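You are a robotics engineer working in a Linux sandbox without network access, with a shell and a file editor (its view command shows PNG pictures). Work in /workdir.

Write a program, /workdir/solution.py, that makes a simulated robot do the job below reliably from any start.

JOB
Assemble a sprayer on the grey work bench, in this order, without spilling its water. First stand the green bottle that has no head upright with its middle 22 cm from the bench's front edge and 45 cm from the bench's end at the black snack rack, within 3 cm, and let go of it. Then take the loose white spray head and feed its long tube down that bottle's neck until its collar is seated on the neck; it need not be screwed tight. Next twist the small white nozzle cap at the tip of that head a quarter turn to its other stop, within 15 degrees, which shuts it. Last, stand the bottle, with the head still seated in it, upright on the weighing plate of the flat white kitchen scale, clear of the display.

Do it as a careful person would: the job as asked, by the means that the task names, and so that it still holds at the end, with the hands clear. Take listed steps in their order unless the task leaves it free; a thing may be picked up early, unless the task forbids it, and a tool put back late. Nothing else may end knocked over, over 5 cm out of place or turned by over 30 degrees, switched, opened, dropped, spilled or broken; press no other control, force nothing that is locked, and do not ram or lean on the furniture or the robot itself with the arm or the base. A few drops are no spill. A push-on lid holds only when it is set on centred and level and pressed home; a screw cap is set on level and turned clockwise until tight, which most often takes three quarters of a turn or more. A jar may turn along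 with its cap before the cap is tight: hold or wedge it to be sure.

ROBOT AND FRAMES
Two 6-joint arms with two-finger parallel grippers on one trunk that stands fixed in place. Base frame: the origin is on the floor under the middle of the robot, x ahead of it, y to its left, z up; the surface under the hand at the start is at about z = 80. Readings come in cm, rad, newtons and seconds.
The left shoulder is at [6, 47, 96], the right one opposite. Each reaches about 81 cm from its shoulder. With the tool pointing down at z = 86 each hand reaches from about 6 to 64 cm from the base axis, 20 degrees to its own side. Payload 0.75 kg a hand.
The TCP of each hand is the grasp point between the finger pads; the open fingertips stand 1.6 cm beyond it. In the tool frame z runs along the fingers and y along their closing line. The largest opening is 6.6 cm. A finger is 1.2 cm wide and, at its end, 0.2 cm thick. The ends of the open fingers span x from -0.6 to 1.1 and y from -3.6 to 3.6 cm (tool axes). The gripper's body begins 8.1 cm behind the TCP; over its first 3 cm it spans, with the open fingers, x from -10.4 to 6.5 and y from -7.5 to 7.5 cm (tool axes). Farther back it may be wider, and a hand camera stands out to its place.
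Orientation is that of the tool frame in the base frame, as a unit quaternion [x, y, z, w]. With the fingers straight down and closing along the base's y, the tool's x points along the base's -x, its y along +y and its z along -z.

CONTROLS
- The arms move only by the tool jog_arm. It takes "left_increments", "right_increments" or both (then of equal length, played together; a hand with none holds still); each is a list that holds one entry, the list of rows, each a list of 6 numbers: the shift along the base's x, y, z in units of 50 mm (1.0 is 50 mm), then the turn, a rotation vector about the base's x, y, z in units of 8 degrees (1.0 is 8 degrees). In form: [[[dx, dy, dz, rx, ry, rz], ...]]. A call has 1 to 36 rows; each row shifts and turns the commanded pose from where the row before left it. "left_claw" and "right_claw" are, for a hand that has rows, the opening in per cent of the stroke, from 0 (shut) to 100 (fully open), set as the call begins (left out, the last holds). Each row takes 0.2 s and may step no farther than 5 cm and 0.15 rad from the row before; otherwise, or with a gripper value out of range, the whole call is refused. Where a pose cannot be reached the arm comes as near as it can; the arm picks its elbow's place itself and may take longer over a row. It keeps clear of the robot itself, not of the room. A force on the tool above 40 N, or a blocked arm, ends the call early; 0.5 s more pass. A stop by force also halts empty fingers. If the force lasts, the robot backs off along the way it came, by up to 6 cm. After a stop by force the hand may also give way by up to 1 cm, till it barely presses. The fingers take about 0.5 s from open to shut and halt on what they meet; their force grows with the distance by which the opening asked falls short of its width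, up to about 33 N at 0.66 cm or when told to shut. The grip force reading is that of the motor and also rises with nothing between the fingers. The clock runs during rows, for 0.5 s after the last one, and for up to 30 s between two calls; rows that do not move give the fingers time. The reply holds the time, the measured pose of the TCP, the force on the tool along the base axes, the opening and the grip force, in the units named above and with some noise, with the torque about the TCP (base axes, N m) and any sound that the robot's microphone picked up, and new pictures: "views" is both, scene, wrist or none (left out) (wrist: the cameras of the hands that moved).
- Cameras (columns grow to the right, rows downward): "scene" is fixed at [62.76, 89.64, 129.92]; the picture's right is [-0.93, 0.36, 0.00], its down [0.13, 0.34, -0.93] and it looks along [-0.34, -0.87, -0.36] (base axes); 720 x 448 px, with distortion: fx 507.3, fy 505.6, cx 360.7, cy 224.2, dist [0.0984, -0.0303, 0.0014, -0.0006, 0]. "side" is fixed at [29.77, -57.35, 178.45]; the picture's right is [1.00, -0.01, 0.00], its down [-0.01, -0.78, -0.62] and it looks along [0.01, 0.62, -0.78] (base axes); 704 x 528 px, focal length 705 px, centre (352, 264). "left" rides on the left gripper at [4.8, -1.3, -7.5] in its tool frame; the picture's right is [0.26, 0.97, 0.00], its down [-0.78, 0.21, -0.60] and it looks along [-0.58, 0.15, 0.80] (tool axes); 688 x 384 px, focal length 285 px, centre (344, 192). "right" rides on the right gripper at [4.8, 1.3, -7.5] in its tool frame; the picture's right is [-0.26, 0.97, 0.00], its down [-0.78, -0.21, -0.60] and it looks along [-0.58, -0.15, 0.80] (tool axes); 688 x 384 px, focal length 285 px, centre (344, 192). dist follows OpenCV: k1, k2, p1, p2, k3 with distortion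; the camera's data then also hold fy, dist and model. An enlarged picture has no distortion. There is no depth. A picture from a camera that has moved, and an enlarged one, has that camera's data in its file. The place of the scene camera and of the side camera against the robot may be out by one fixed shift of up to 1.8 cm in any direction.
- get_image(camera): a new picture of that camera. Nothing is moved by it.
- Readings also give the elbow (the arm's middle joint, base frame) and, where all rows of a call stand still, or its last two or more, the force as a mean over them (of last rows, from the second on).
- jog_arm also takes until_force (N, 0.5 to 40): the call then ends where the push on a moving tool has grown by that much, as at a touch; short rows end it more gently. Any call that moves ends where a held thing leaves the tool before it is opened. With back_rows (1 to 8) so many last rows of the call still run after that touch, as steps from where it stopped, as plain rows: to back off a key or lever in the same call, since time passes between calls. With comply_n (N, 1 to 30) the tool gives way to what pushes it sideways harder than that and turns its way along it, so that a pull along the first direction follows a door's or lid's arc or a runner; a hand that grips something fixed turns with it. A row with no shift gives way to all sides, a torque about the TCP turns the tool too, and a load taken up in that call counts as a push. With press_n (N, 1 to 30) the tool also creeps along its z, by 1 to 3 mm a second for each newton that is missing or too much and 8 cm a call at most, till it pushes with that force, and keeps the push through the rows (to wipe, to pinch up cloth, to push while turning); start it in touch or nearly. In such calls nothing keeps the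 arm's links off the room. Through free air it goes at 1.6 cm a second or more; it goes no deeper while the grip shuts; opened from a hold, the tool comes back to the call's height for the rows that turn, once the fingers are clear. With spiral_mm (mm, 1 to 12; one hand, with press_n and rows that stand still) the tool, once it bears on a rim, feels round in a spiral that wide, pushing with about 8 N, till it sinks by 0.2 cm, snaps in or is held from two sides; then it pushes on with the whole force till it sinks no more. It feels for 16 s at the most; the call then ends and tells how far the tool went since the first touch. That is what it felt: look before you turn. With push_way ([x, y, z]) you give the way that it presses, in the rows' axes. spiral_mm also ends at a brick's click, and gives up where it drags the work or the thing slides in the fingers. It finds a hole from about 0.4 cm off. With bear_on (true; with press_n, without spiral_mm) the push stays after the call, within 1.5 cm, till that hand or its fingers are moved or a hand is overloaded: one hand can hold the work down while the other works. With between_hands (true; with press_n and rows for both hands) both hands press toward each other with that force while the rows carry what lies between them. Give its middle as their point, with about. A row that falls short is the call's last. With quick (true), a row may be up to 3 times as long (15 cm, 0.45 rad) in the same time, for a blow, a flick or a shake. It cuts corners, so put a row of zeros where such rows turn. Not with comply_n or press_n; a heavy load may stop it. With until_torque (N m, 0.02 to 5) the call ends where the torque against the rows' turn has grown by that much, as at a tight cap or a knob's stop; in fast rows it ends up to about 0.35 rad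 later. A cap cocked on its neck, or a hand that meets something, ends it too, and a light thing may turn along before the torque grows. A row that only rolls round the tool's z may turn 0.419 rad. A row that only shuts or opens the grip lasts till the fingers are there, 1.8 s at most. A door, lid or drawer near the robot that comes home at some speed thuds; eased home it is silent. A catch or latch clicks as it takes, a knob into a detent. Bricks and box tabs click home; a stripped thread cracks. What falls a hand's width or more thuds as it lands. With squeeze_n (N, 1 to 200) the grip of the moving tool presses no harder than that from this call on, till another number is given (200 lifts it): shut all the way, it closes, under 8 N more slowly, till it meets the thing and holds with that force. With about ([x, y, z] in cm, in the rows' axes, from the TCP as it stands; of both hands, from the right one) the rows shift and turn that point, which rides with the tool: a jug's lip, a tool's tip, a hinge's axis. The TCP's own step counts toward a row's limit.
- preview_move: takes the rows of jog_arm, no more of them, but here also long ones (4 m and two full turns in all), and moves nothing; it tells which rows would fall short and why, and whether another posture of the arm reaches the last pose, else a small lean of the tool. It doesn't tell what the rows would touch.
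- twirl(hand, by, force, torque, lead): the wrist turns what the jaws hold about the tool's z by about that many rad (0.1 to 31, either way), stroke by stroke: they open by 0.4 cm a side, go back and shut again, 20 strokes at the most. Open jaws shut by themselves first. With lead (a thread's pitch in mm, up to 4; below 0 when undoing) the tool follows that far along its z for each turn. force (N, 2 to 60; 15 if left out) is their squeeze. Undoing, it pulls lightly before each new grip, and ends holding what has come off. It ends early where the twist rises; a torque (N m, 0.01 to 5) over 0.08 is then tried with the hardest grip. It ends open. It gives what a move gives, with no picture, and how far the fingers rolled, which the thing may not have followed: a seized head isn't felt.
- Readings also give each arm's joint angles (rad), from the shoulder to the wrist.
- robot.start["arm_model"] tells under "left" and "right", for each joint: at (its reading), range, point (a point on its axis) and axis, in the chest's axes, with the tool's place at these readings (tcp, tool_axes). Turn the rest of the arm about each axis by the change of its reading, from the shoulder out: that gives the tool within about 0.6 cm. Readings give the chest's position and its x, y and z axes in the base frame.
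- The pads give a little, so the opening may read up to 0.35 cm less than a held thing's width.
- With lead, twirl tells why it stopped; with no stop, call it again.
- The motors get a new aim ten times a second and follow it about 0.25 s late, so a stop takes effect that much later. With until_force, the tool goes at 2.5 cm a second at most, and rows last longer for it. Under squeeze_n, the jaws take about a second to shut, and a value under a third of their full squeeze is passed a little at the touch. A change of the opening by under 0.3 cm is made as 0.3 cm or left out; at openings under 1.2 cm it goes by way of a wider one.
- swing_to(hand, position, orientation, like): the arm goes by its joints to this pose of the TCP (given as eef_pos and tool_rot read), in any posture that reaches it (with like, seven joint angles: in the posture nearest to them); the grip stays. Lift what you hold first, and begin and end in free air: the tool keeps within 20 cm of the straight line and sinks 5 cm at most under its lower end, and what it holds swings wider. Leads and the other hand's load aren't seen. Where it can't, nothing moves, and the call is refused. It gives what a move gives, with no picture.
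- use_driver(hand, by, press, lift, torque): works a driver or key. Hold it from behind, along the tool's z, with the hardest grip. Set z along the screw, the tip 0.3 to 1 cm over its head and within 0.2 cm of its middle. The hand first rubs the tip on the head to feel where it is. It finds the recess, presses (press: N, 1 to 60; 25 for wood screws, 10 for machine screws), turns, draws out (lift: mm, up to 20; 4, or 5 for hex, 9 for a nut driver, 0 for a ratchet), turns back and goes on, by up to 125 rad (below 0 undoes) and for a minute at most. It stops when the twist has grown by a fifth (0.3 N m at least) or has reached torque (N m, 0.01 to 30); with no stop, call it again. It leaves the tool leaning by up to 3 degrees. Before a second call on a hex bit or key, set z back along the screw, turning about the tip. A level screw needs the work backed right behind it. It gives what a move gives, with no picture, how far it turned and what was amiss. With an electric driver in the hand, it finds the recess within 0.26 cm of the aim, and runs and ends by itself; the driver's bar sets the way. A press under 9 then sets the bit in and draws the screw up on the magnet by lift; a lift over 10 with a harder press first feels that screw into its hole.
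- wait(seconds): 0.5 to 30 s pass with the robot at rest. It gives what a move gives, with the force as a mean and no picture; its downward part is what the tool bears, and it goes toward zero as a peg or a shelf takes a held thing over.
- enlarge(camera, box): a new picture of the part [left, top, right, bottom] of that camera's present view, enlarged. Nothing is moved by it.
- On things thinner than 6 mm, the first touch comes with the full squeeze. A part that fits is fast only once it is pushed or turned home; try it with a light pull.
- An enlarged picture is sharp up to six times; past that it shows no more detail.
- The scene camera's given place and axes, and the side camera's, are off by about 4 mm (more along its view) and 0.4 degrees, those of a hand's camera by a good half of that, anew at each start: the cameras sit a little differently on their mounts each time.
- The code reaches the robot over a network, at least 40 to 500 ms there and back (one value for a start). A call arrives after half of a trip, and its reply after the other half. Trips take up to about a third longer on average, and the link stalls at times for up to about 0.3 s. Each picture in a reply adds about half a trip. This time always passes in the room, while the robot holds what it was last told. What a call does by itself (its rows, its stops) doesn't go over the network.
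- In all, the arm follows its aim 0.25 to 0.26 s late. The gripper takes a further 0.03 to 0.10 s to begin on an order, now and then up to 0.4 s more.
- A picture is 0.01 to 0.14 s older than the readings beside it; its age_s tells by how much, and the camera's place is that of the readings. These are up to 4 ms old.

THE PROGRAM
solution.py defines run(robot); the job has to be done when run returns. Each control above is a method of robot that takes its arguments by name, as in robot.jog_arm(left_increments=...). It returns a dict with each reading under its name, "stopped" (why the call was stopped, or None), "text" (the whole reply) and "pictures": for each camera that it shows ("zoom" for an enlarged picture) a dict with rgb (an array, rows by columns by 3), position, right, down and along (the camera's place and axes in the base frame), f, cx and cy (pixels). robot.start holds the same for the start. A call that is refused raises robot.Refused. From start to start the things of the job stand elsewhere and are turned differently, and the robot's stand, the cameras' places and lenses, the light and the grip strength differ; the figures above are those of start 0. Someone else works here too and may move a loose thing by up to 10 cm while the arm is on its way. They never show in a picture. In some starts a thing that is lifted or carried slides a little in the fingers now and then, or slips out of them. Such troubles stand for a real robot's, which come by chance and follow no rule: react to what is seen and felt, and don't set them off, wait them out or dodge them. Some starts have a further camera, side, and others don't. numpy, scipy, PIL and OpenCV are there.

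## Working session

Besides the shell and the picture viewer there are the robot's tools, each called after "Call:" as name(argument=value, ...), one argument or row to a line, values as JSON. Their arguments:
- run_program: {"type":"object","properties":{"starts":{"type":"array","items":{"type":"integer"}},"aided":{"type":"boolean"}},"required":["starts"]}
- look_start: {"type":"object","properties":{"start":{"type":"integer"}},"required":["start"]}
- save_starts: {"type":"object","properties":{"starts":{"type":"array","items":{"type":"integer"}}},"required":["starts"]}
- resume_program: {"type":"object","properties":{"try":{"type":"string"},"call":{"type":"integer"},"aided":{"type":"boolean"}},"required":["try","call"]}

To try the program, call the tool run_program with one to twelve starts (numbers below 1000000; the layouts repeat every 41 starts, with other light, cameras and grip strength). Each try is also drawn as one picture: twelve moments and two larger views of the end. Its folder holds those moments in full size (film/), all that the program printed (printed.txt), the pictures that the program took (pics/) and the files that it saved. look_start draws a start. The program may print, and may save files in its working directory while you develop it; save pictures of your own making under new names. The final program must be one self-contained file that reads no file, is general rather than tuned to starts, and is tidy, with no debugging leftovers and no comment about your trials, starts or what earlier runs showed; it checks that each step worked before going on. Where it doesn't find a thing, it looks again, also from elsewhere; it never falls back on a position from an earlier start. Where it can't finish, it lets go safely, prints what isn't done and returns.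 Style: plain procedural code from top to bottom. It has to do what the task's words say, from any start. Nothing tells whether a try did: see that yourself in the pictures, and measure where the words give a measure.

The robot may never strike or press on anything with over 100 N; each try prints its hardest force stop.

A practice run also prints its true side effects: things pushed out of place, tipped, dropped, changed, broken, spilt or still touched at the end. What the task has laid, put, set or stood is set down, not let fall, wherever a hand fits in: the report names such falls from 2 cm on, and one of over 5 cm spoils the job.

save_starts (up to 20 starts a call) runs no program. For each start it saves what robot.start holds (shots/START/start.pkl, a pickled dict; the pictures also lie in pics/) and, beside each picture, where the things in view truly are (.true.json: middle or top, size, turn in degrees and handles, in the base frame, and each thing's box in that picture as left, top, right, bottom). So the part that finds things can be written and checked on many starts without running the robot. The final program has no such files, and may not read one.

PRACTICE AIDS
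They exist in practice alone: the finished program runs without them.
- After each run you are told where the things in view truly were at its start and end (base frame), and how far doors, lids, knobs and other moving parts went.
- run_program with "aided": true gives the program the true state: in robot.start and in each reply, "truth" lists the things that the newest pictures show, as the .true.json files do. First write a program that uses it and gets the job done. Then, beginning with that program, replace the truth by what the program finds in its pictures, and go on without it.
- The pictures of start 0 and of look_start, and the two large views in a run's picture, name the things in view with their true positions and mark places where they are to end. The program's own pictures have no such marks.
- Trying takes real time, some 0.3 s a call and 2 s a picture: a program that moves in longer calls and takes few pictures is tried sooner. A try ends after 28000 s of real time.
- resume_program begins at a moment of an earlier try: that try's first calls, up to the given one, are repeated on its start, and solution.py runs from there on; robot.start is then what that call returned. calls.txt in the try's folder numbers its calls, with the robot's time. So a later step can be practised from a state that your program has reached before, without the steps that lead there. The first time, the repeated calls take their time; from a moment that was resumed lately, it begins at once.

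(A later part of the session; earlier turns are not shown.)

```bash
cd /workdir && cat src/20_shapes.py src/30_vision.py src/35_finding.py
```

```text
# ---------------------------------------------------------------- shapes of the things (cm)

def lathe(profile, sides=24):
    """Points of a round body about z, from (radius, height) pairs."""
    angles = np.arange(sides) * 2 * np.pi / sides
    return np.array([[r * np.cos(a), r * np.sin(a), z] for r, z in profile for a in angles])


def slab(side, half_width):
    """Points of a flat body, from its (x, z) side view."""
    return np.array([[x, y, z] for x, z in side for y in (-half_width, half_width)])


def rod(start, end, radius):
    ring = lathe([(radius, 0)], 8)
    return np.r_[ring + start, ring + end]


def plate(middle, half_x, half_y, corner, heights):
    ring = lathe([(corner, z) for z in heights], 16)
    return np.vstack([ring + [middle + x * (half_x - corner), y * (half_y - corner), 0] for x in (-1, 1) for y in (-1, 1)])


def solid(colour, points):
    hull = ConvexHull(points)
    return dict(colour=colour, points=points[hull.vertices], planes=np.unique(hull.equations.round(3), axis=0))


def fingers(width):
    finger = np.array([[-0.3, 0, 1.7], [0.75, 0, 1.7], [-0.3, 0.2, 1.7], [0.75, 0.2, 1.7], [-1.0, 0, -6.5], [-1.0, 2.4, -6.5],
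                       [2.3, 0.4, -3.7], [2.3, 2.8, -3.7], [2.8, 0.4, -4.8], [2.8, 2.8, -4.8], [2.8, 0.4, -6.5], [2.8, 2.8, -6.5]])
    return [solid('black', (finger + Y * width / 2) * [1, side, 1]) for side in (-1, 1)]


# The bottle's origin is the middle of its foot.
BOTTLE = [solid('green', lathe([(3.5, 0), (3.9, 0.3), (4.1, 0.8), (4.17, 2), (3.87, 4.5), (3.29, 7.5), (2.62, 10), (2.1, 11.3), (1.35, 12.5)], 32)),
          solid('green', lathe([(1.37, 12.5), (1.37, 14.1)]))]
# The head's origin is the middle of the collar's mouth; z is up when it is seated and x points to the nozzle.
COLLAR = solid('mint', lathe([(1.7, 0), (1.7, 1.4)]))
STEM = solid('white', lathe([(1.35, 1.4), (1.0, 2.7)], 16))
HOOD = [solid('white', slab([(5.15, 3.95), (5.1, 6.27), (2.1, 6.77), (-1.4, 6.5), (-2.1, 6.17), (-3.6, 4.92), (-3.65, 4.1), (-2.5, 3.8)], 1.22)),
        solid('white', slab([(-2.45, 3.85), (-1.5, 2.6), (1.83, 2.74), (3.4, 3.9)], 1.22))]
NOZZLE = solid('grey', carry(frame([0, 0, 5.3]) @ spin(Y, 90), lathe([(0.78, 5.15), (0.69, 6.55), (0.44, 6.95)], 16)))
TRIGGER = [solid('white', slab([(3.72, 3.9), (5.2, 3.95), (5.35, 1.45), (3.8, 1.9)], 0.54)),
           solid('white', slab([(5.35, 1.45), (3.8, 1.9), (6.73, -1.39), (6.52, -1.53)], 0.54))]
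TUBE_LINE = np.array([[0, 0, 0], [0, 0, -4], [0.26, 0, -8.5], [0.83, 0, -12.15]])
TUBE = [solid('white', rod(a, b, 0.2)) for a, b in zip(TUBE_LINE, TUBE_LINE[1:])]
HEAD = [COLLAR, STEM, *HOOD, NOZZLE, *TRIGGER, *TUBE]
# The height of the collar's mouth over the bottle's foot when it is seated; the whole sprayer keeps the head's origin.
SEAT = 13.4
SPRAYER = HEAD[:-len(TUBE)] + [solid('green', part['points'] - SEAT * Z) for part in BOTTLE]
# The scale's origin is on the bench under the middle of its weighing plate; the display lies toward -x.
PLATE = 1.8
SCALE = [solid('white', plate(-1.8, 11, 8.5, 1.5, (1.2, PLATE))),
         solid('display', plate(-10.3, 1.3, 2.9, 0.05, (PLATE, PLATE + 0.02)))]
# An edge of the bench top runs along y, with the bench toward +x.
EDGE = [dict(colour='bench', points=np.array([[0, 40.0, 0], [0, -40, 0]]))]


def block(x, y, z):
    return solid('black', np.array([[a, b, c] for a in x for b in y for c in z], float))


GRIPPER = [block((-2.7, 2.7), (-7.5, 7.5), (-13, -8)), block((-10.4, 6.5), (-2.7, 2.7), (-13, -7.5)), block((-4.5, 4.5), (-4.5, 4.5), (-26, -8))]
# The bench, the snack rack beyond its end and the shelf at its back, from the front corner at that end.
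FURNITURE = [block((-60, 90), (-150, 0), (-80, 0)), block((18, 120), (1, 60), (-80, 120)), block((56, 90), (-150, 0), (0, 80))]
# The plate that the robot's arms stand on, in the base frame.
TRUNK = block((-25, 18.5), (-60, 60), (0, 84))


# ---------------------------------------------------------------- seeing

# How much an edge counts for each colour where the inside is brighter, greener, darker or less green than the outside.
CONTRAST = dict(white=(1, 0, 0.5, 0.6), grey=(0.9, 0, 0.9, 0.6), green=(0, 1, 0.4, 0),
                mint=(0.8, 1, 0.3, 0), display=(0, 1, 1, 0), bench=(1, 0, 0, 0))
# How far (cm and degrees) a hand may be from where its joints put it, and a standing thing from where it was thought to be.
HAND_SPREAD = (0.35, 0.35, 0.35, 0.6, 0.6, 0.6)
STANDING = (10, 10, 0.05, 0.2, 0.2, 20)
# The merit from which a sighting counts by itself, and that from which it counts for a thing that is being followed.
GOOD, FAIR = 0.33, 0.2


def body(parts, pose, spread):
    """A thing or a hand whose pose is to be fitted, with what is known of that pose beforehand."""
    return dict(parts=parts, pose=pose, prior=pose, spread=np.r_[spread[:3], np.radians(spread[3:])])


def develop(view, shrink=1.0):
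    """Add to a view its brightness and greenness, and their slopes in units of the picture's noise."""
    rgb = cv2.resize(view['rgb'].astype(np.float32), None, fx=shrink, fy=shrink, interpolation=cv2.INTER_AREA)
    red, green, blue = np.moveaxis(np.log(cv2.GaussianBlur(rgb * arms[view['hand']]['balance'], (0, 0), 1.0) + 20), -1, 0)
    shades = np.dstack([(red + green + blue) / 3, cv2.GaussianBlur(green - red - np.maximum(0, blue - green), (0, 0), 1.2)])
    slopes = np.stack([cv2.Sobel(shades, -1, 1, 0), cv2.Sobel(shades, -1, 0, 1)], -1) / 8
    slopes /= (3 * np.median(norm(slopes[::3, ::3], axis=-1), axis=(0, 1)) + (0.004, 0.002))[:, None]
    return dict(view, shades=shades, slopes=slopes.astype(np.float32), lens=view['lens'] * shrink)


def camera_pose(picture):
    axes = np.c_[picture['right'], picture['down'], picture['along']]
    return frame(picture['position'], Rotation.from_matrix(axes).as_matrix())


def white_balance(rgb):
    pixels = rgb[::4, ::4].reshape(-1, 3).astype(np.float32) + 1
    pixels = pixels[pixels[:, 1] > np.median(pixels[:, 1])]
    return np.median(pixels[:, [1]] / pixels, axis=0)


def camera_of(view):
    return view['eye']['pose'] @ arms[view['hand']]['mount']


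def project(view, points):
    """Pixels and depths of points in the base frame."""
    local = carry(inv(camera_of(view)), points)
    depth = np.maximum(local[..., 2], 0.1)
    return view['lens'][0] * local[..., :2] / depth[..., None] + view['lens'][1:] - 0.5, depth


def point_at(view, pixel, height):
    """The point at this height that a pixel shows."""
    camera = camera_of(view)
    ray = camera[:3, :3] @ np.r_[(np.asarray(pixel) + 0.5 - view['lens'][1:]) / view['lens'][0], 1]
    return camera[:3, 3] + ray * (height - camera[2, 3]) / min(ray[2], -0.01)


def entry(part, origin, points, margin):
    """How far along the rays from origin to points they enter a solid (1 is at the point; inf if they miss it)."""
    normals, offsets = part['planes'][:, :3], part['planes'][:, 3] - margin
    rate = (points - origin) @ normals.T + 1e-9
    cross = -(normals @ origin + offsets) / rate
    first, last = np.where(rate < 0, cross, 0).max(1), np.where(rate > 0, cross, np.inf).min(1)
    return np.where(first < last, first, np.inf)


def outline(view, thing, others, spacing):
    """Visible points on a thing's outline in its own frame, their outward normals in the picture and their colours."""
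    points, normals, owners = [], [], []
    for i, part in enumerate(thing['parts']):
        corners = part['points']
        pixels = project(view, carry(thing['pose'], corners))[0]
        if 'planes' in part:
            order = cv2.convexHull(pixels.astype(np.float32), clockwise=True, returnPoints=False)[:, 0]
            corners, pixels = corners[np.r_[order, order[0]]], pixels[np.r_[order, order[0]]]
        sides = np.diff(pixels, axis=0)
        depth = project(view, carry(thing['pose'], corners.mean(0)))[1]
        way = np.r_[0, np.cumsum(norm(sides, axis=1) + 1e-6)] * depth / view['lens'][0]
        marks = np.arange(spacing / 2, way[-1], max(spacing, way[-1] / 150))
        points.append(np.column_stack([np.interp(marks, way, column) for column in corners.T]))
        normals.append(unit(sides[np.searchsorted(way, marks) - 1, ::-1] * [-1, 1] + 1e-9))
        owners.append(np.full(len(marks), i))
    points, normals, owners = np.vstack(points), np.vstack(normals), np.concatenate(owners)
    colours = np.array([part['colour'] for part in thing['parts']])[owners]
    pixels = project(view, carry(thing['pose'], points))[0]
    seen = ((pixels > 2) & (pixels < np.array(view['shades'].shape[1::-1]) - 3)).all(1)
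    for other in (thing, view['eye'], *others):
        origin = carry(inv(other['pose']), camera_of(view)[:3, 3])
        local = carry(inv(other['pose']) @ thing['pose'], points)
        for i, part in enumerate(other['parts']):
            if 'planes' in part and other is thing:
                blends_in = np.where(colours == part['colour'], 1e9, 0.999)
                seen &= (owners == i) | (entry(part, origin, local, 0.0) > blends_in)
            elif 'planes' in part:
                seen &= entry(part, origin, local, 0.15) > 1
    return points[seen], normals[seen], colours[seen]


def strength(slopes, normals, contrast):
    """How well (0 to 1) the slopes show an edge with this outward normal, and the edge's steepness."""
    inward = -(slopes * normals[..., None, :]).sum(-1)
    sure = (inward / np.sqrt((slopes ** 2).sum(-1) + 1)) ** 3
    votes = np.concatenate([sure, -sure], -1) * contrast
    return votes.max(-1), (np.maximum(0, np.concatenate([inward, -inward], -1)) * contrast).sum(-1)


def match(view, thing, reach, others=()):
    """Pair the outline with the edges that lie within reach (cm) of it."""
    spacing = np.clip(3 * project(view, thing['pose'][:3, 3])[1] / view['lens'][0], 0.17, 0.3)
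    points, normals, colours = outline(view, thing, others, spacing)
    sighting = dict(view=view, thing=thing, points=points, normals=normals, pixels=normals, weights=np.zeros(len(points)), score=0.0)
    if len(points) < 12:
        return sighting
    pixels, depth = project(view, carry(thing['pose'], points))
    size = view['lens'][0] / np.median(depth)
    span = int(max(2, reach * size)) + 1
    steps = np.arange(-span, span + 1)
    grid = (pixels[:, None] + steps[:, None] * normals[:, None]).astype(np.float32)
    slopes = cv2.remap(view['slopes'].reshape(*view['shades'].shape[:2], 4), grid, None, cv2.INTER_LINEAR)
    sure, steep = strength(slopes.reshape(len(points), -1, 2, 2), normals[:, None], np.array([CONTRAST[c] for c in colours])[:, None])
    before, peak, after = steep[:, :-2], steep[:, 1:-1], steep[:, 2:]
    sure = sure[:, 1:-1] * (peak > before) * (peak >= after) * (peak / (steep.max(1, keepdims=True) + 1e-6)) ** 0.3
    pick = np.arange(len(points)), (sure * (1 - 0.6 * (steps[1:-1] / span) ** 2)).argmax(1)
    offset = steps[1:-1][pick[1]] + np.clip((after - before) / (2 * (2 * peak - before - after) + 1e-6), -0.5, 0.5)[pick]
    noise = np.hypot(0.5, 0.06 * size)
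    return dict(sighting, pixels=pixels + offset[:, None] * normals, weights=sure[pick], noise=noise, reach=span / 3,
                score=float(np.mean(sure[pick] / (1 + (offset / (2.5 * noise)) ** 4))))


def adjust(sightings, rounds=2, learn=False):
    """Move the things and one hand's cameras so that the outlines lie on their edges; with learn, keep what that tells of its joints."""
    sightings = [s for s in sightings if s['weights'].sum() > 0]
    if not sightings:
        return
    arm = arms[sightings[0]['view']['hand']]
    bodies = list({id(b): b for s in sightings for b in (s['thing'], s['view']['eye'])}.values())
    slot = {id(b): slice(6 * i, 6 * i + 6) for i, b in enumerate(bodies)}
    sway = np.vstack([b.get('levers', np.zeros((6, 6))) for b in bodies])
    doubt = sway @ arm['doubt'] @ sway.T + np.diag(np.concatenate([b['spread'] for b in bodies]) ** 2)
    for _ in range(rounds):
        matrix = inv(doubt)
        pull = -matrix @ strays(bodies)
        for s in sightings:
            view, normals = s['view'], s['normals']
            points = carry(s['thing']['pose'], s['points'])
            pixels, depth = project(view, points)
            miss = ((s['pixels'] - pixels) * normals).sum(1)
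            way = np.c_[view['lens'][0] * normals, -((pixels - view['lens'][1:]) * normals).sum(1)] / depth[:, None] @ camera_of(view)[:3, :3].T
            rows = np.zeros((len(points), len(pull)))
            for b, sign in ((s['thing'], 1), (view['eye'], -1)):
                rows[:, slot[id(b)]] = sign * np.c_[way, np.cross(points - b['pose'][:3, 3], way)]
            tolerance = max(1.5 * s['noise'], s['reach'], 1.5 * np.median(abs(miss)))
            weights = s['weights'] / (1 + (miss / tolerance) ** 2) ** 2 * min(1, 60 / len(points)) / (tolerance / 1.5) ** 2
            matrix += rows.T @ (rows * weights[:, None])
            pull += rows.T @ (weights * miss)
        for b, step in zip(bodies, np.linalg.solve(matrix, pull).reshape(-1, 6)):
            b['pose'] = frame(b['pose'][:3, 3] + step[:3], rot(step[3:]) @ b['pose'][:3, :3])
    if learn:
        gain = arm['doubt'] @ sway.T @ inv(doubt)
        arm['offset'] = arm['offset'] + gain @ strays(bodies)
        arm['doubt'] = arm['doubt'] - gain @ (doubt - inv(matrix)) @ gain.T + np.diag(OFFSET_SPREAD / 8) ** 2
        note('learnt', sightings[0]['view']['hand'], np.degrees(arm['offset']), np.degrees(np.diag(arm['doubt']) ** .5))  # dev


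def strays(bodies):
    return np.concatenate([np.r_[b['pose'][:3, 3] - b['prior'][:3, 3], turn_of(b['pose'] @ inv(b['prior']))] for b in bodies])


def fit(views, bodies, reaches=(0.8, 0.6, 0.4, 0.3, 0.2, 0.2), others=()):
    """Fit the bodies to all the views together; returns what was sighted of each in each."""
    for reach in reaches:
        sightings = [match(view, thing, reach, [b for b in (*bodies, *others) if b is not thing]) for view in views for thing in bodies]
        adjust(sightings)
    return sightings


def find(view, parts, seeds, spread, reach, others=(), tries=4, prior=None):
    """Search for a thing within reach (cm) of the seed poses; returns the best sighting."""
    eye, nothing = view['eye'], dict(score=0.0, points=[])
    if not seeds:
        return nothing
    size = view['lens'][0] / np.median(project(view, np.array(seeds)[:, :3, 3])[1])
    coarse = develop(view, min(1, 7 / size)) if size > 8 else view
    span = int(reach * min(size, 7)) + 2
    ways = np.array([[np.cos(a), np.sin(a)] for a in np.arange(16) * np.pi / 8], np.float32)
    maps = {}
    for colour in {part['colour'] for part in parts}:
        layers = np.array([cv2.dilate(strength(coarse['slopes'], way, np.float32(CONTRAST[colour]))[0], np.ones((5, 5))) for way in ways])
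        maps[colour] = np.pad(layers - 0.7 * layers.mean(0), ((0, 0), (span, span), (span, span)))
    found = []
    for seed in seeds:
        points, normals, colours = outline(coarse, body(parts, seed, spread), others, 0.6)
        pixels, depth = project(coarse, carry(seed, points))
        if len(points) > 10:
            votes = sum(maps[colour][k, v:v + 2 * span + 1, u:u + 2 * span + 1]
                        for (u, v), k, colour in zip(pixels.round().astype(int), (normals @ ways.T).argmax(1), colours))
            votes = cv2.GaussianBlur(votes, (0, 0), 1.5) / (len(points) + 15)
            shift = (np.array(np.unravel_index(votes.argmax(), votes.shape))[::-1] - span) * np.median(depth) / coarse['lens'][0]
            found.append((votes.max(), seed, frame(camera_of(view)[:3, :2] @ shift) @ seed))
    best, began = (nothing, eye['pose']), eye['pose']
    for _, seed, pose in sorted(found, key=lambda entry: -entry[0])[:tries]:
        thing, eye['pose'] = dict(body(parts, seed if prior is None else prior, spread), pose=pose), began
        best = max(best, (fit([view], [thing], others=others)[0], eye['pose']), key=lambda entry: merit(entry[0]))
    eye['pose'] = best[1]
    return best[0]


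def merit(sighting):
    return sighting['score'] * len(sighting['points']) / (len(sighting['points']) + 30)


# ---------------------------------------------------------------- finding the things

# The ways in which the loose head can lie, as the direction that is up in its own frame.
RESTS = ((0.97, 0, 0.26), (0, 0, -1), (0, 1, -0.07), (0, -1, -0.07))
# The ways in which it can sit on the bottle: seated, or tipped forward on the neck's rim.
PERCHES = (np.eye(4), frame([0.65, 0, 0.6]) @ spin(Y, 25))
UPRIGHT = (10, 10, 0.05, 0.2, 0.2, 0.01)
LYING = (10, 10, 0.4, 5, 5, 20)


def patches(view, mask, least, most):
    """The middles (pixels) of the patches over the bench whose area (cm2) is in this range, the largest first."""
    count, _, stats, middles = cv2.connectedComponentsWithStats(cv2.morphologyEx(mask.astype(np.uint8), cv2.MORPH_CLOSE, np.ones((5, 5))))
    found = []
    for area, middle in zip(stats[1:, cv2.CC_STAT_AREA], middles[1:]):
        place = point_at(view, middle, BENCH_TOP + 3)
        area = area * (project(view, place)[1] / view['lens'][0]) ** 2
        if least < area < most and 15 < place[0] < 88 and -45 < place[1] < 60:
            found.append((-area, tuple(middle)))
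    return [middle for _, middle in sorted(found)[:5]]


def tones(view):
    """Brightness and greenness against those of the bench."""
    shades = view['shades']
    bench = np.median(shades[shades[..., 0] > np.median(shades[..., 0])], axis=0)
    return np.moveaxis(cv2.GaussianBlur(shades, (0, 0), 1.0) - bench, -1, 0)


def resting(up, heading):
    """The pose of the head when it lies over the origin with this side up."""
    lean = np.cross(unit(up), Z) + 1e-6 * Y
    pose = spin(Z, heading) @ spin(lean, np.degrees(np.arccos(unit(up)[2])))
    return frame(Z * (BENCH_TOP - min(carry(pose, part['points'])[:, 2].min() for part in HEAD))) @ pose


def ground(point):
    """The point under this one on the scale, or else on the bench."""
    on_scale = 'scale' in things and (abs(carry(inv(things['scale']['pose']), point)[:2] + (1.8, 0)) < (11, 8.5)).all()
    return np.r_[point[:2], BENCH_TOP + (PLATE if on_scale else 0)]


def find_bottle(view):
    bright, green = tones(view)
    seeds = [frame(ground(point_at(view, pixel, BENCH_TOP + 5))) for pixel in patches(view, (green > 0.12) & (bright < 0.1), 15, 300)]
    return find(view, BOTTLE, seeds, UPRIGHT, 5, tries=2)


def find_head(view):
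    """The head, lying where a patch has its collar's colour or sitting on the bottle."""
    bright, green = tones(view)
    pixels, seeds = patches(view, (green > 0.08) & (bright > -0.3), 0.4, 16), []
    for pose in [resting(up, heading) for up in RESTS for heading in range(0, 360, 12)]:
        collar = carry(pose, 0.7 * Z)
        seeds += [frame(point_at(view, pixel, collar[2]) - collar) @ pose for pixel in pixels]
    bottles = [sighting['thing'] for sighting in [find_bottle(view)] if merit(sighting) > GOOD]
    seeds += [bottle['pose'] @ frame(SEAT * Z) @ spin(Z, heading) @ perch for bottle in bottles for heading in range(0, 360, 12) for perch in PERCHES]
    return find(view, HEAD, seeds, LYING, 3, bottles, 6)


def find_scale(view):
    seeds = [frame(point_at(view, pixel, BENCH_TOP + PLATE) - PLATE * Z) @ spin(Z, heading) @ frame(1.8 * X)
             for pixel in patches(view, tones(view)[0] > 0.35, 100, 700) for heading in range(0, 360, 10)]
    return find(view, SCALE, seeds, STANDING, 6)


def find_edge(view, middle, heading):
    """The long edge of the bench that passes within 15 cm of a point, with the bench toward this heading."""
    guess = frame(middle) @ spin(Z, heading)
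    seeds = [guess @ frame(shift * X) @ spin(Z, turn) for shift in range(-15, 16, 3) for turn in range(-8, 9, 2)]
    best = find(view, EDGE, seeds, (10, 10, 0.05, 0.1, 0.1, 3), 1.5)
    if best['score'] > 0:
        # The rim's lower edge lies just outside the top's: take the innermost clear line.
        lines = [dict(best['thing'], pose=best['thing']['pose'] @ frame(shift * X)) for shift in np.arange(3, -0.1, -0.2)]
        line = next(line for line in lines if match(view, line, 0.1)['score'] >= 0.7 * best['score'] or line is lines[-1])
        line['prior'] = line['pose']
        best = fit([view], [line], (0.2, 0.2, 0.2))[0]
        line['prior'] = frame(line['pose'][:3, 3]) @ spin(Z, heading)
    return best
```

```bash
cd /workdir && cat src/38_planning.py src/40_looking.py src/50_job.py; cat dev/dbg.py dev/n.sh dev/build.sh
```

```text
# ---------------------------------------------------------------- planning moves

# The hand and wrist behind the fingertips, as balls: x, y, z in the tool frame and radius.
BALLS = np.array([[0.7, -4.3, -4.5, 1.8], [0.7, 4.3, -4.5, 1.8], [0, -4.8, -10.3, 2.7], [0, 4.8, -10.3, 2.7],
                  [4, 0, -9.5, 2.7], [-7.6, 0, -10.5, 2.8], [0, 0, -13, 4.5], [0, 0, -20, 5]])
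FREE_AIR = BENCH_TOP + 33


def backed(pose, distance):
    return pose @ frame(-distance * Z)


def lifted(pose, height):
    return frame(height * Z) @ pose


def raised(pose, level=FREE_AIR):
    return lifted(pose, max(0.0, level - pose[2, 3]))


def aloft(hand, pose):
    """A pose in free air above this one, drawn in toward the shoulder as far as the arm's length asks."""
    arm, pose = arms[hand], raised(pose)
    reach = carry(pose @ inv(arm['tool']), arm['point'][4]) - (*arm['point'][0, :2], arm['point'][1, 2])
    excess = max(0.0, norm(reach[:2]) - np.sqrt(max(0.0, 55 ** 2 - reach[2] ** 2)))
    return frame(-excess * unit(reach * (1, 1, 0))) @ pose


def approach(hand, pose, distance=9):
    return [aloft(hand, backed(pose, distance)), backed(pose, distance), pose]


def clearance(pose, obstacles):
    """The least gap (cm) between the hand at this pose and the obstacles."""
    gaps = [np.inf]
    for thing in obstacles:
        middles = carry(inv(thing['pose']) @ pose, BALLS[:, :3])
        gaps += [((middles @ part['planes'][:, :3].T + part['planes'][:, 3]).max(1) - BALLS[:, 3]).min() for part in thing['parts']]
    return min(gaps)


def effort(hand, path, obstacles, guesses=None):
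    """How hard it is to take the hand along a path (inf if it can't be done), and the joint angles to begin with."""
    room = min(clearance(blend(a, b, part), obstacles) for a, b in zip(path, path[1:] + path[-1:]) for part in (0, 0.25, 0.5, 0.75))
    if room < 0.7:
        return np.inf, None
    cost, angles = posture(hand, path, guesses)
    return cost + max(0, 3 - room) ** 2 / 2, angles


def easiest(hand, paths, obstacles, guesses=None, penalties=0):
    """The cost of the easiest of these paths, that path and the joint angles to begin with."""
    costs = [effort(hand, path, obstacles, guesses) for path in paths]
    best = int(np.argmin(np.add([cost for cost, _ in costs], penalties)))
    return costs[best][0], paths[best], costs[best][1]


# ---------------------------------------------------------------- looking with the hands

def lens_of(picture):
    return np.array([picture['f'], picture['cx'], picture['cy']], float)


def set_up_cameras(robot):
    for hand in HANDS:
        picture = robot.start['pictures'][hand]
        arms[hand].update(mount=inv(tool(hand)) @ camera_pose(picture), balance=white_balance(picture['rgb']),
                          lens=lens_of(picture), size=np.array(picture['rgb'].shape[1::-1]))


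def look(hand, middle=None, radius=0):
    """A view from a hand; with a middle, an enlarged one of what lies within radius (cm) of that point."""
    arm = arms[hand]
    if middle is None:
        picture = call('get_image', camera=hand)['pictures'][hand]
    else:
        pixel, depth = project(dict(hand=hand, eye=dict(pose=tool(hand)), lens=arm['lens']), middle)
        half = np.clip(arm['lens'][0] * radius / depth, 32, arm['size'][1] / 2)
        pixel = np.clip(pixel, half, arm['size'] - half)
        picture = call('enlarge', camera=hand, box=[int(edge) for edge in (*pixel - half, *pixel + half)])['pictures']['zoom']
    arm['read'] = inverse(hand, camera_pose(picture) @ inv(arm['mount']), arm['read'])[0]
    eye = dict(body(fingers(opening(hand)), tool(hand), HAND_SPREAD), levers=levers(hand, tool(hand)[:3, 3]))
    return develop(dict(hand=hand, eye=eye, rgb=picture['rgb'], lens=lens_of(picture)))


def shifted(pose, old, new):
    """A pose shifted and turned, about its own origin, as much as it takes to get from old to new."""
    return frame(pose[:3, 3] + new[:3, 3] - old[:3, 3], new[:3, :3] @ old[:3, :3].T @ pose[:3, :3])


def station(hand, target, heading, pitch, distance):
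    """The tool pose from which the camera, hanging under the wrist, looks at a target."""
    return aim(target, heading, pitch, 180, distance) @ spin(Z, 90) @ inv(arms[hand]['mount'])


def hand_body(hand, pose=None):
    return body(fingers(opening(hand)) + GRIPPER, tool(hand) if pose is None else pose, HAND_SPREAD)


def expect(thing, pose, spread):
    thing.update(body(thing['parts'], pose, spread))


def sight(view, thing, reach, others=(), variants=(np.eye(4),)):
    """Seek a known thing near where it is expected, in one view by itself."""
    view['eye']['pose'] = view['eye']['prior']
    spread = np.r_[thing['spread'][:3], np.degrees(thing['spread'][3:])]
    return find(view, thing['parts'], [thing['prior'] @ variant for variant in variants], spread, reach, others, 3, thing['prior'])


def reconcile(pairs, learn=False, least=GOOD):
    """Bring the good ones among (thing, sighting) pairs from several views into agreement; returns those."""
    sightings = [dict(sighting, thing=thing) for thing, sighting in pairs if merit(sighting) > least]
    for sighting in sightings:
        sighting['view']['eye']['pose'] = sighting['view']['eye']['prior']
    adjust(sightings, 25, learn)
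    return sightings


def observe(hand, target, turn=0):
    """A view of a point, from as near and as steeply as the arm easily manages."""
    heading = outward(hand, target) + turn
    poses = [station(hand, target, heading, pitch, distance) for distance in (42, 50, 58, 66) for pitch in (50, 40, 30, 22)]
    for pose in poses:
        cost, angles = effort(hand, [pose], [things['room']]) if pose[2, 3] > FREE_AIR - 6 else (np.inf, None)
        if cost < 2 and swing(hand, pose, angles):
            break
    return look(hand)


def park(hand):
    """Take a hand to its own side, out of the other's way."""
    side = 1 if hand == 'left' else -1
    swing(hand, aim([26, 38 * side, FREE_AIR + 3], -20 * side, 90, 180))


def views_from(hand, places, height):
    park(HANDS[hand == 'left'])
    return [look(hand) for (x, y), heading in places if swing(hand, station(hand, [x, y, BENCH_TOP + height], heading, 50, 0))]


def seek(seekers, learn=True):
    """Run each (name, finder, views) and bring all that is found into agreement; returns the names of those found."""
    pairs, found = [], set()
    for name, finder, views in seekers:
        sightings = []
        for view in views:
            view['eye']['pose'] = view['eye']['prior']
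            sightings.append(finder(view))
            record('survey ' + name, [sightings[-1]])  # dev
        sightings = sorted((s for s in sightings if merit(s) > GOOD), key=merit)
        if sightings:
            best = sightings[-1]['thing']
            things[name] = dict(best)
            pairs += [(things[name], s) for s in sightings if alike(s['thing'], best)]
            found.add(name)
    sightings = reconcile(pairs, learn)
    record('survey', sightings)  # dev
    return found


def survey(attempt):
    """Look over the bench with the left hand for its edges, the bottle and the head; returns the names of those seen."""
    sideways = (0, 10, -10, 5)[attempt % 4]
    if attempt:
        forget_offsets('left')
    views = views_from('left', (((10, 30 + sideways), 0), ((10, 8 + sideways), 0), ((19, 58 + sideways / 3), sideways - 50)), 44 + attempt % 2)
    found = seek([('bottle', find_bottle, views), ('head', find_head, views),
                  ('front', lambda view: find_edge(view, [28, 15, BENCH_TOP], 0), views),
                  ('end', lambda view: find_edge(view, [55, 50, BENCH_TOP], -90), views[-1:])])
    if {'front', 'end'} <= found:
        edges = [things[name]['pose'] for name in ('front', 'end')]
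        inward = np.array([edge[:2, 0] for edge in edges])
        corner = np.linalg.solve(inward, [edge[:2, 0] @ edge[:2, 3] for edge in edges])
        now['spot'] = np.r_[corner + np.linalg.solve(inward, [22, 45]), BENCH_TOP]
        bench = frame(np.r_[corner, BENCH_TOP]) @ spin(Z, bearing(inward[0]))
        things['room'] = body([TRUNK] + [solid('black', carry(bench, part['points'])) for part in FURNITURE], np.eye(4), STANDING)
    return found if 'room' in things else set()


def survey_scale(attempt):
    """Look over the bench with the right hand for the scale and the sprayer; returns whether both were seen."""
    sideways = (0, 8, -8, 4)[attempt % 4]
    if attempt:
        forget_offsets('right')
    views = views_from('right', (((18, -30 + sideways), 20), ((18, -14 + sideways), 20)), 44)
    if not seek([('scale', find_scale, views)], False):
        return False
    views.append(observe('right', things['scale']['pose'][:3, 3]))
    found = seek([('scale', find_scale, views[-1:]), ('bottle', find_bottle, views), ('head', find_head, views)])
    return len(found) == 3


def alike(a, b):
    """Whether two fits from different views can be the same thing in the same pose."""
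    offset = carry(inv(a['pose']), b['pose'][:3, 3]) * ((1, 0, 0) if a['parts'] is EDGE else 1)
    return norm(offset) < 9 and gap(a['pose'], b['pose'])[1] < 20


# ---------------------------------------------------------------- handling

LEANS = [spin(X, a) @ spin(Y, b) for a in (-4, 0, 4) for b in (-4, 0, 4)]


def holds(hand, width):
    return abs(opening(hand) - width) < 0.55


def withdraw(hand, distance=8):
    """Open the hand, back it off and raise it into free air."""
    if opening(hand) < 5:
        grip(hand, min(6.6, opening(hand) + 2.2))
    glide(hand, approach(hand, tool(hand), distance)[1::-1], pace=3)
    grip(hand, 6.6)


def close_in(hand, thing, grasp, spread, path, angles, others=(), width=6.6):
    """Swing to the start of a path and bring the open hand, by sight, to its grasp on a thing."""
    if not swing(hand, path[0], angles) or glide(hand, path[1:2], pace=3):
        return False
    for distance, sideways, upward in ((4, 0.4, 0.6), (0, 0.15, 0.25)):
        view = look(hand)
        expect(thing, thing['pose'], spread)
        sighting = sight(view, thing, 3, others, LEANS)
        record('close in %g' % distance, [sighting])  # dev
        if not reconcile([(thing, sighting)], True):
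            return False
        if abs(opening(hand) - width) > 0.4:
            grip(hand, width)
        if move(hand, shifted(backed(thing['pose'] @ grasp, distance), view['eye']['pose'], tool(hand)), sideways, upward):
            return False
    return True


# ---------------------------------------------------------------- step 1: the bottle to its place

def stand_bottle(attempt):
    seen = survey(attempt)
    if 'bottle' not in seen:
        return False
    bottle, spot = things['bottle'], now['spot']
    check('spot', spot)  # dev
    obstacles = [things[name] for name in ('room', 'head') if name in things]
    paths = []
    for off in (-45, -30, -15, 15, 30, 45):
        for pitch in (10, 25, 40, 55):
            start, end = (aim(place + 13.2 * Z, outward('left', place) + off, pitch) for place in (bottle['pose'][:3, 3], spot))
            paths.append(approach('left', start) + approach('left', end, 8)[::-1])
    cost, path, angles = easiest('left', paths, obstacles)
    note('plan bottle', cost, angles)  # dev
    if angles is None:
        return False
    if not close_in('left', bottle, inv(bottle['pose']) @ path[2], UPRIGHT, path, angles):
        withdraw('left')
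        return False
    grip('left', 0, 25)
    check('grip')  # dev
    start = tool('left')
    end = frame(np.r_[spot[:2], start[2, 3]], path[3][:3, :3] @ path[2][:3, :3].T @ start[:3, :3])
    if holds('left', 2.6) and not glide('left', [lifted(start, 1.5)], pace=0.7):
        move('left', lifted(end, 1.3), pace=1.5)
    check('over')  # dev
    if holds('left', 2.6):
        glide('left', [lifted(tool('left'), start[2, 3] - 0.7 - tool('left')[2, 3])], pace=0.4, free=False)
    check('down')  # dev
    grip('left', 6.6)
    glide('left', [backed(tool('left'), 8)])
    expect(bottle, frame(spot), UPRIGHT)
    sighting = sight(look('left'), bottle, 4)
    record('placed', [sighting])  # dev
    withdraw('left', 0)
    if merit(sighting) < GOOD:
        return False
    bottle['pose'] = sighting['thing']['pose']
    check('placed', spot)  # dev
    return norm(bottle['pose'][:2, 3] - spot[:2]) < 1.5
# ---- development only
import pickle, time, sys, os
np.set_printoptions(precision=2, suppress=True, linewidth=220)
LOG, NOTES, TRUE, T0 = [], [], {}, time.time()
_call = call
def truth_of(t):
    T = {}
    for x in t: T.setdefault(x['name'], []).append(x)
    o = {}
    if 'green spray bottle' in T:
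        b = T['green spray bottle'][0]; o['bottle'] = frame(np.array(b['centre']) - [0, 0, 7.1]); o['tilt'] = b['tilt']
    if "green bottle's nozzle" in T:
        n = T["green bottle's nozzle"][0]; o['nozzle'] = n['now']
        tr = [a for a in T.get('trigger', []) if norm(np.array(a['pivot']) - n['pivot']) < 3]
        if tr:
            x = unit(n['axis']); y = np.array(tr[0]['axis'], float); y = unit(y - x * (x @ y))
            o['head'] = frame(n['pivot'], np.c_[x, y, np.cross(x, y)]) @ frame([-5.5, 0, -5.3])
    if 'kitchen scale pan' in T: o['scale'] = frame(np.array(T['kitchen scale pan'][0]['top']) - [0, 0, 1.8])
    if "strip for the arms' bases" in T:
        s = T["strip for the arms' bases"][0]['top']; o['corner'] = np.array([s[0] - 13, s[1] + 75, 80.])
    return o
def call(name, **kw):
    r = _call(name, **kw)
    if 'truth' in r:
        t = truth_of(r['truth']); TRUE.update(t); TRUE['fresh'] = set(t)
    LOG.append((name, kw, r))
    return r
def note(*a):
    NOTES.append('[%d t=%.0f r=%.0f] ' % (len(LOG) - 1, now['reading']['time_s'], time.time() - T0) + ' '.join('%.2f' % x if isinstance(x, float) else str(x) for x in a))
def err(a, b): return np.r_[a[:3, 3] - b[:3, 3], np.degrees(turn_of(a @ inv(b)))].round(1)
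def draw(view, sightings, out=480):
    im = (255 * (view['rgb'][..., ::-1] / 255.) ** .7).astype(np.uint8)
    for s in sightings:
        for p, w in zip(project(view, carry(s['thing']['pose'], s['points']))[0][::2], s['weights'][::2]):
            cv2.circle(im, (int(p[0] * 8), int(p[1] * 8)), 7, (0, 255, 255) if w > .3 else (0, 0, 255), -1, cv2.LINE_AA, 3)
    return im
NAMES = {id(BOTTLE): 'bottle', id(HEAD): 'head', id(SCALE): 'scale', id(EDGE): 'edge', id(SPRAYER): 'sprayer'}
def record(tag, sightings):
    ss = [s for s in sightings if len(s['points'])]; txt = []
    for s in ss:
        n = NAMES.get(id(s['thing']['parts']), '?'); t = TRUE.get('head' if n == 'sprayer' else n)
        txt.append('%s %.2f/%d' % (n, merit(s), len(s['points'])) + (' %s' % err(s['thing']['pose'], t) if t is not None and len(ss) == 1 else ''))
    if len(ss) == 1: txt.append('eye %s' % err(ss[0]['view']['eye']['pose'], ss[0]['view']['eye']['prior']))
    note('see', tag + ':', *txt)
    if len(sightings) > 1 or not tag.startswith(('survey ', 'watch ')):
        for k, v in enumerate({id(s['view']): s['view'] for s in ss}.values()):
            cv2.imwrite('o%03d_%s_%d.jpg' % (len(LOG) - 1, tag.replace(' ', '_'), k), draw(v, [s for s in ss if s['view'] is v]))
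def check(tag, spot=None):
    r = now['reading']; txt = ['w %.2f %.2f' % (opening('left'), opening('right')), 'F', np.round(r['left_contact_force']), np.round(r['right_contact_force'])]
    if 'bottle' in TRUE:
        txt += ['TRUE bottle', TRUE['bottle'][:3, 3], 'tilt', TRUE['tilt']]
        if spot is not None and 'corner' in TRUE: txt += ['spot err', spot - TRUE['corner'] - [22, -45, 0], 'bottle-spot', TRUE['bottle'][:3, 3] - TRUE['corner'] - [22, -45, 0]]
        if 'head' in TRUE and tag in ('watch', 'seated', 'final', 'peck', 'collar', 'lifted', 'down'):
            d = TRUE['head'][:3, 3] - TRUE['bottle'][:3, 3]
            txt += ['rel', d - SEAT * Z, 'fit-true', things['head']['pose'][:3, 3] - things['bottle']['pose'][:3, 3] - d, err(things['head']['pose'], TRUE['head'])[3:], '' if 'head' in TRUE['fresh'] else 'STALE']
        elif 'head' in TRUE and 'head' in tag: txt += ['tcp in head', carry(inv(TRUE['head']), tool('left')[:3, 3])]
        if 'nozzle' in TRUE and ('nozzle' in tag or tag == 'final'): txt += ['nozzle', TRUE['nozzle']]
        if 'scale' in TRUE and tag == 'final': txt += ['bottle-pan', TRUE['bottle'][:3, 3] - TRUE['scale'][:3, 3]]
    note('check', tag, *txt)
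_run = run
def run(robot):
    LOG.append(('start', {}, robot.start))
    if 'truth' in robot.start: TRUE.update(truth_of(robot.start['truth']), fresh=set())
    try: _run(robot)
    except Exception:
        import traceback; NOTES.append(traceback.format_exc()); raise
    finally:
        pickle.dump(LOG, open('log.pkl', 'wb')); open('notes.txt', 'w').write('\n'.join(NOTES) + '\n')
#!/bin/sh
# n.sh RUN [from to]: short notes
grep -v -e creep -e 'see survey [a-z]' -e 'see watch bottle' -e learnt $FILTER /workdir/runs/$1/notes.txt | sed -e 's/np.float64//g; s/array//g; s/\([0-9]\.[0-9][0-9]\)[0-9]*/\1/g; s/  */ /g; s/ F \[[^]]*\] \[[^]]*\]//; s/ r=[0-9]*//' | sed -n "${2:-1},${3:-999}p" | cut -c1-${W:-210}
#!/bin/sh
# dev build by default; "final" strips the development lines
cd /workdir
if [ "$1" = final ]; then cat src/*.py | grep -v '# dev$' > solution.py; else cat src/*.py dev/dbg.py $2 > solution.py; fi
python3 -m pyflakes solution.py 2>/dev/null; python3 -c "import solution"; wc -l solution.py
```

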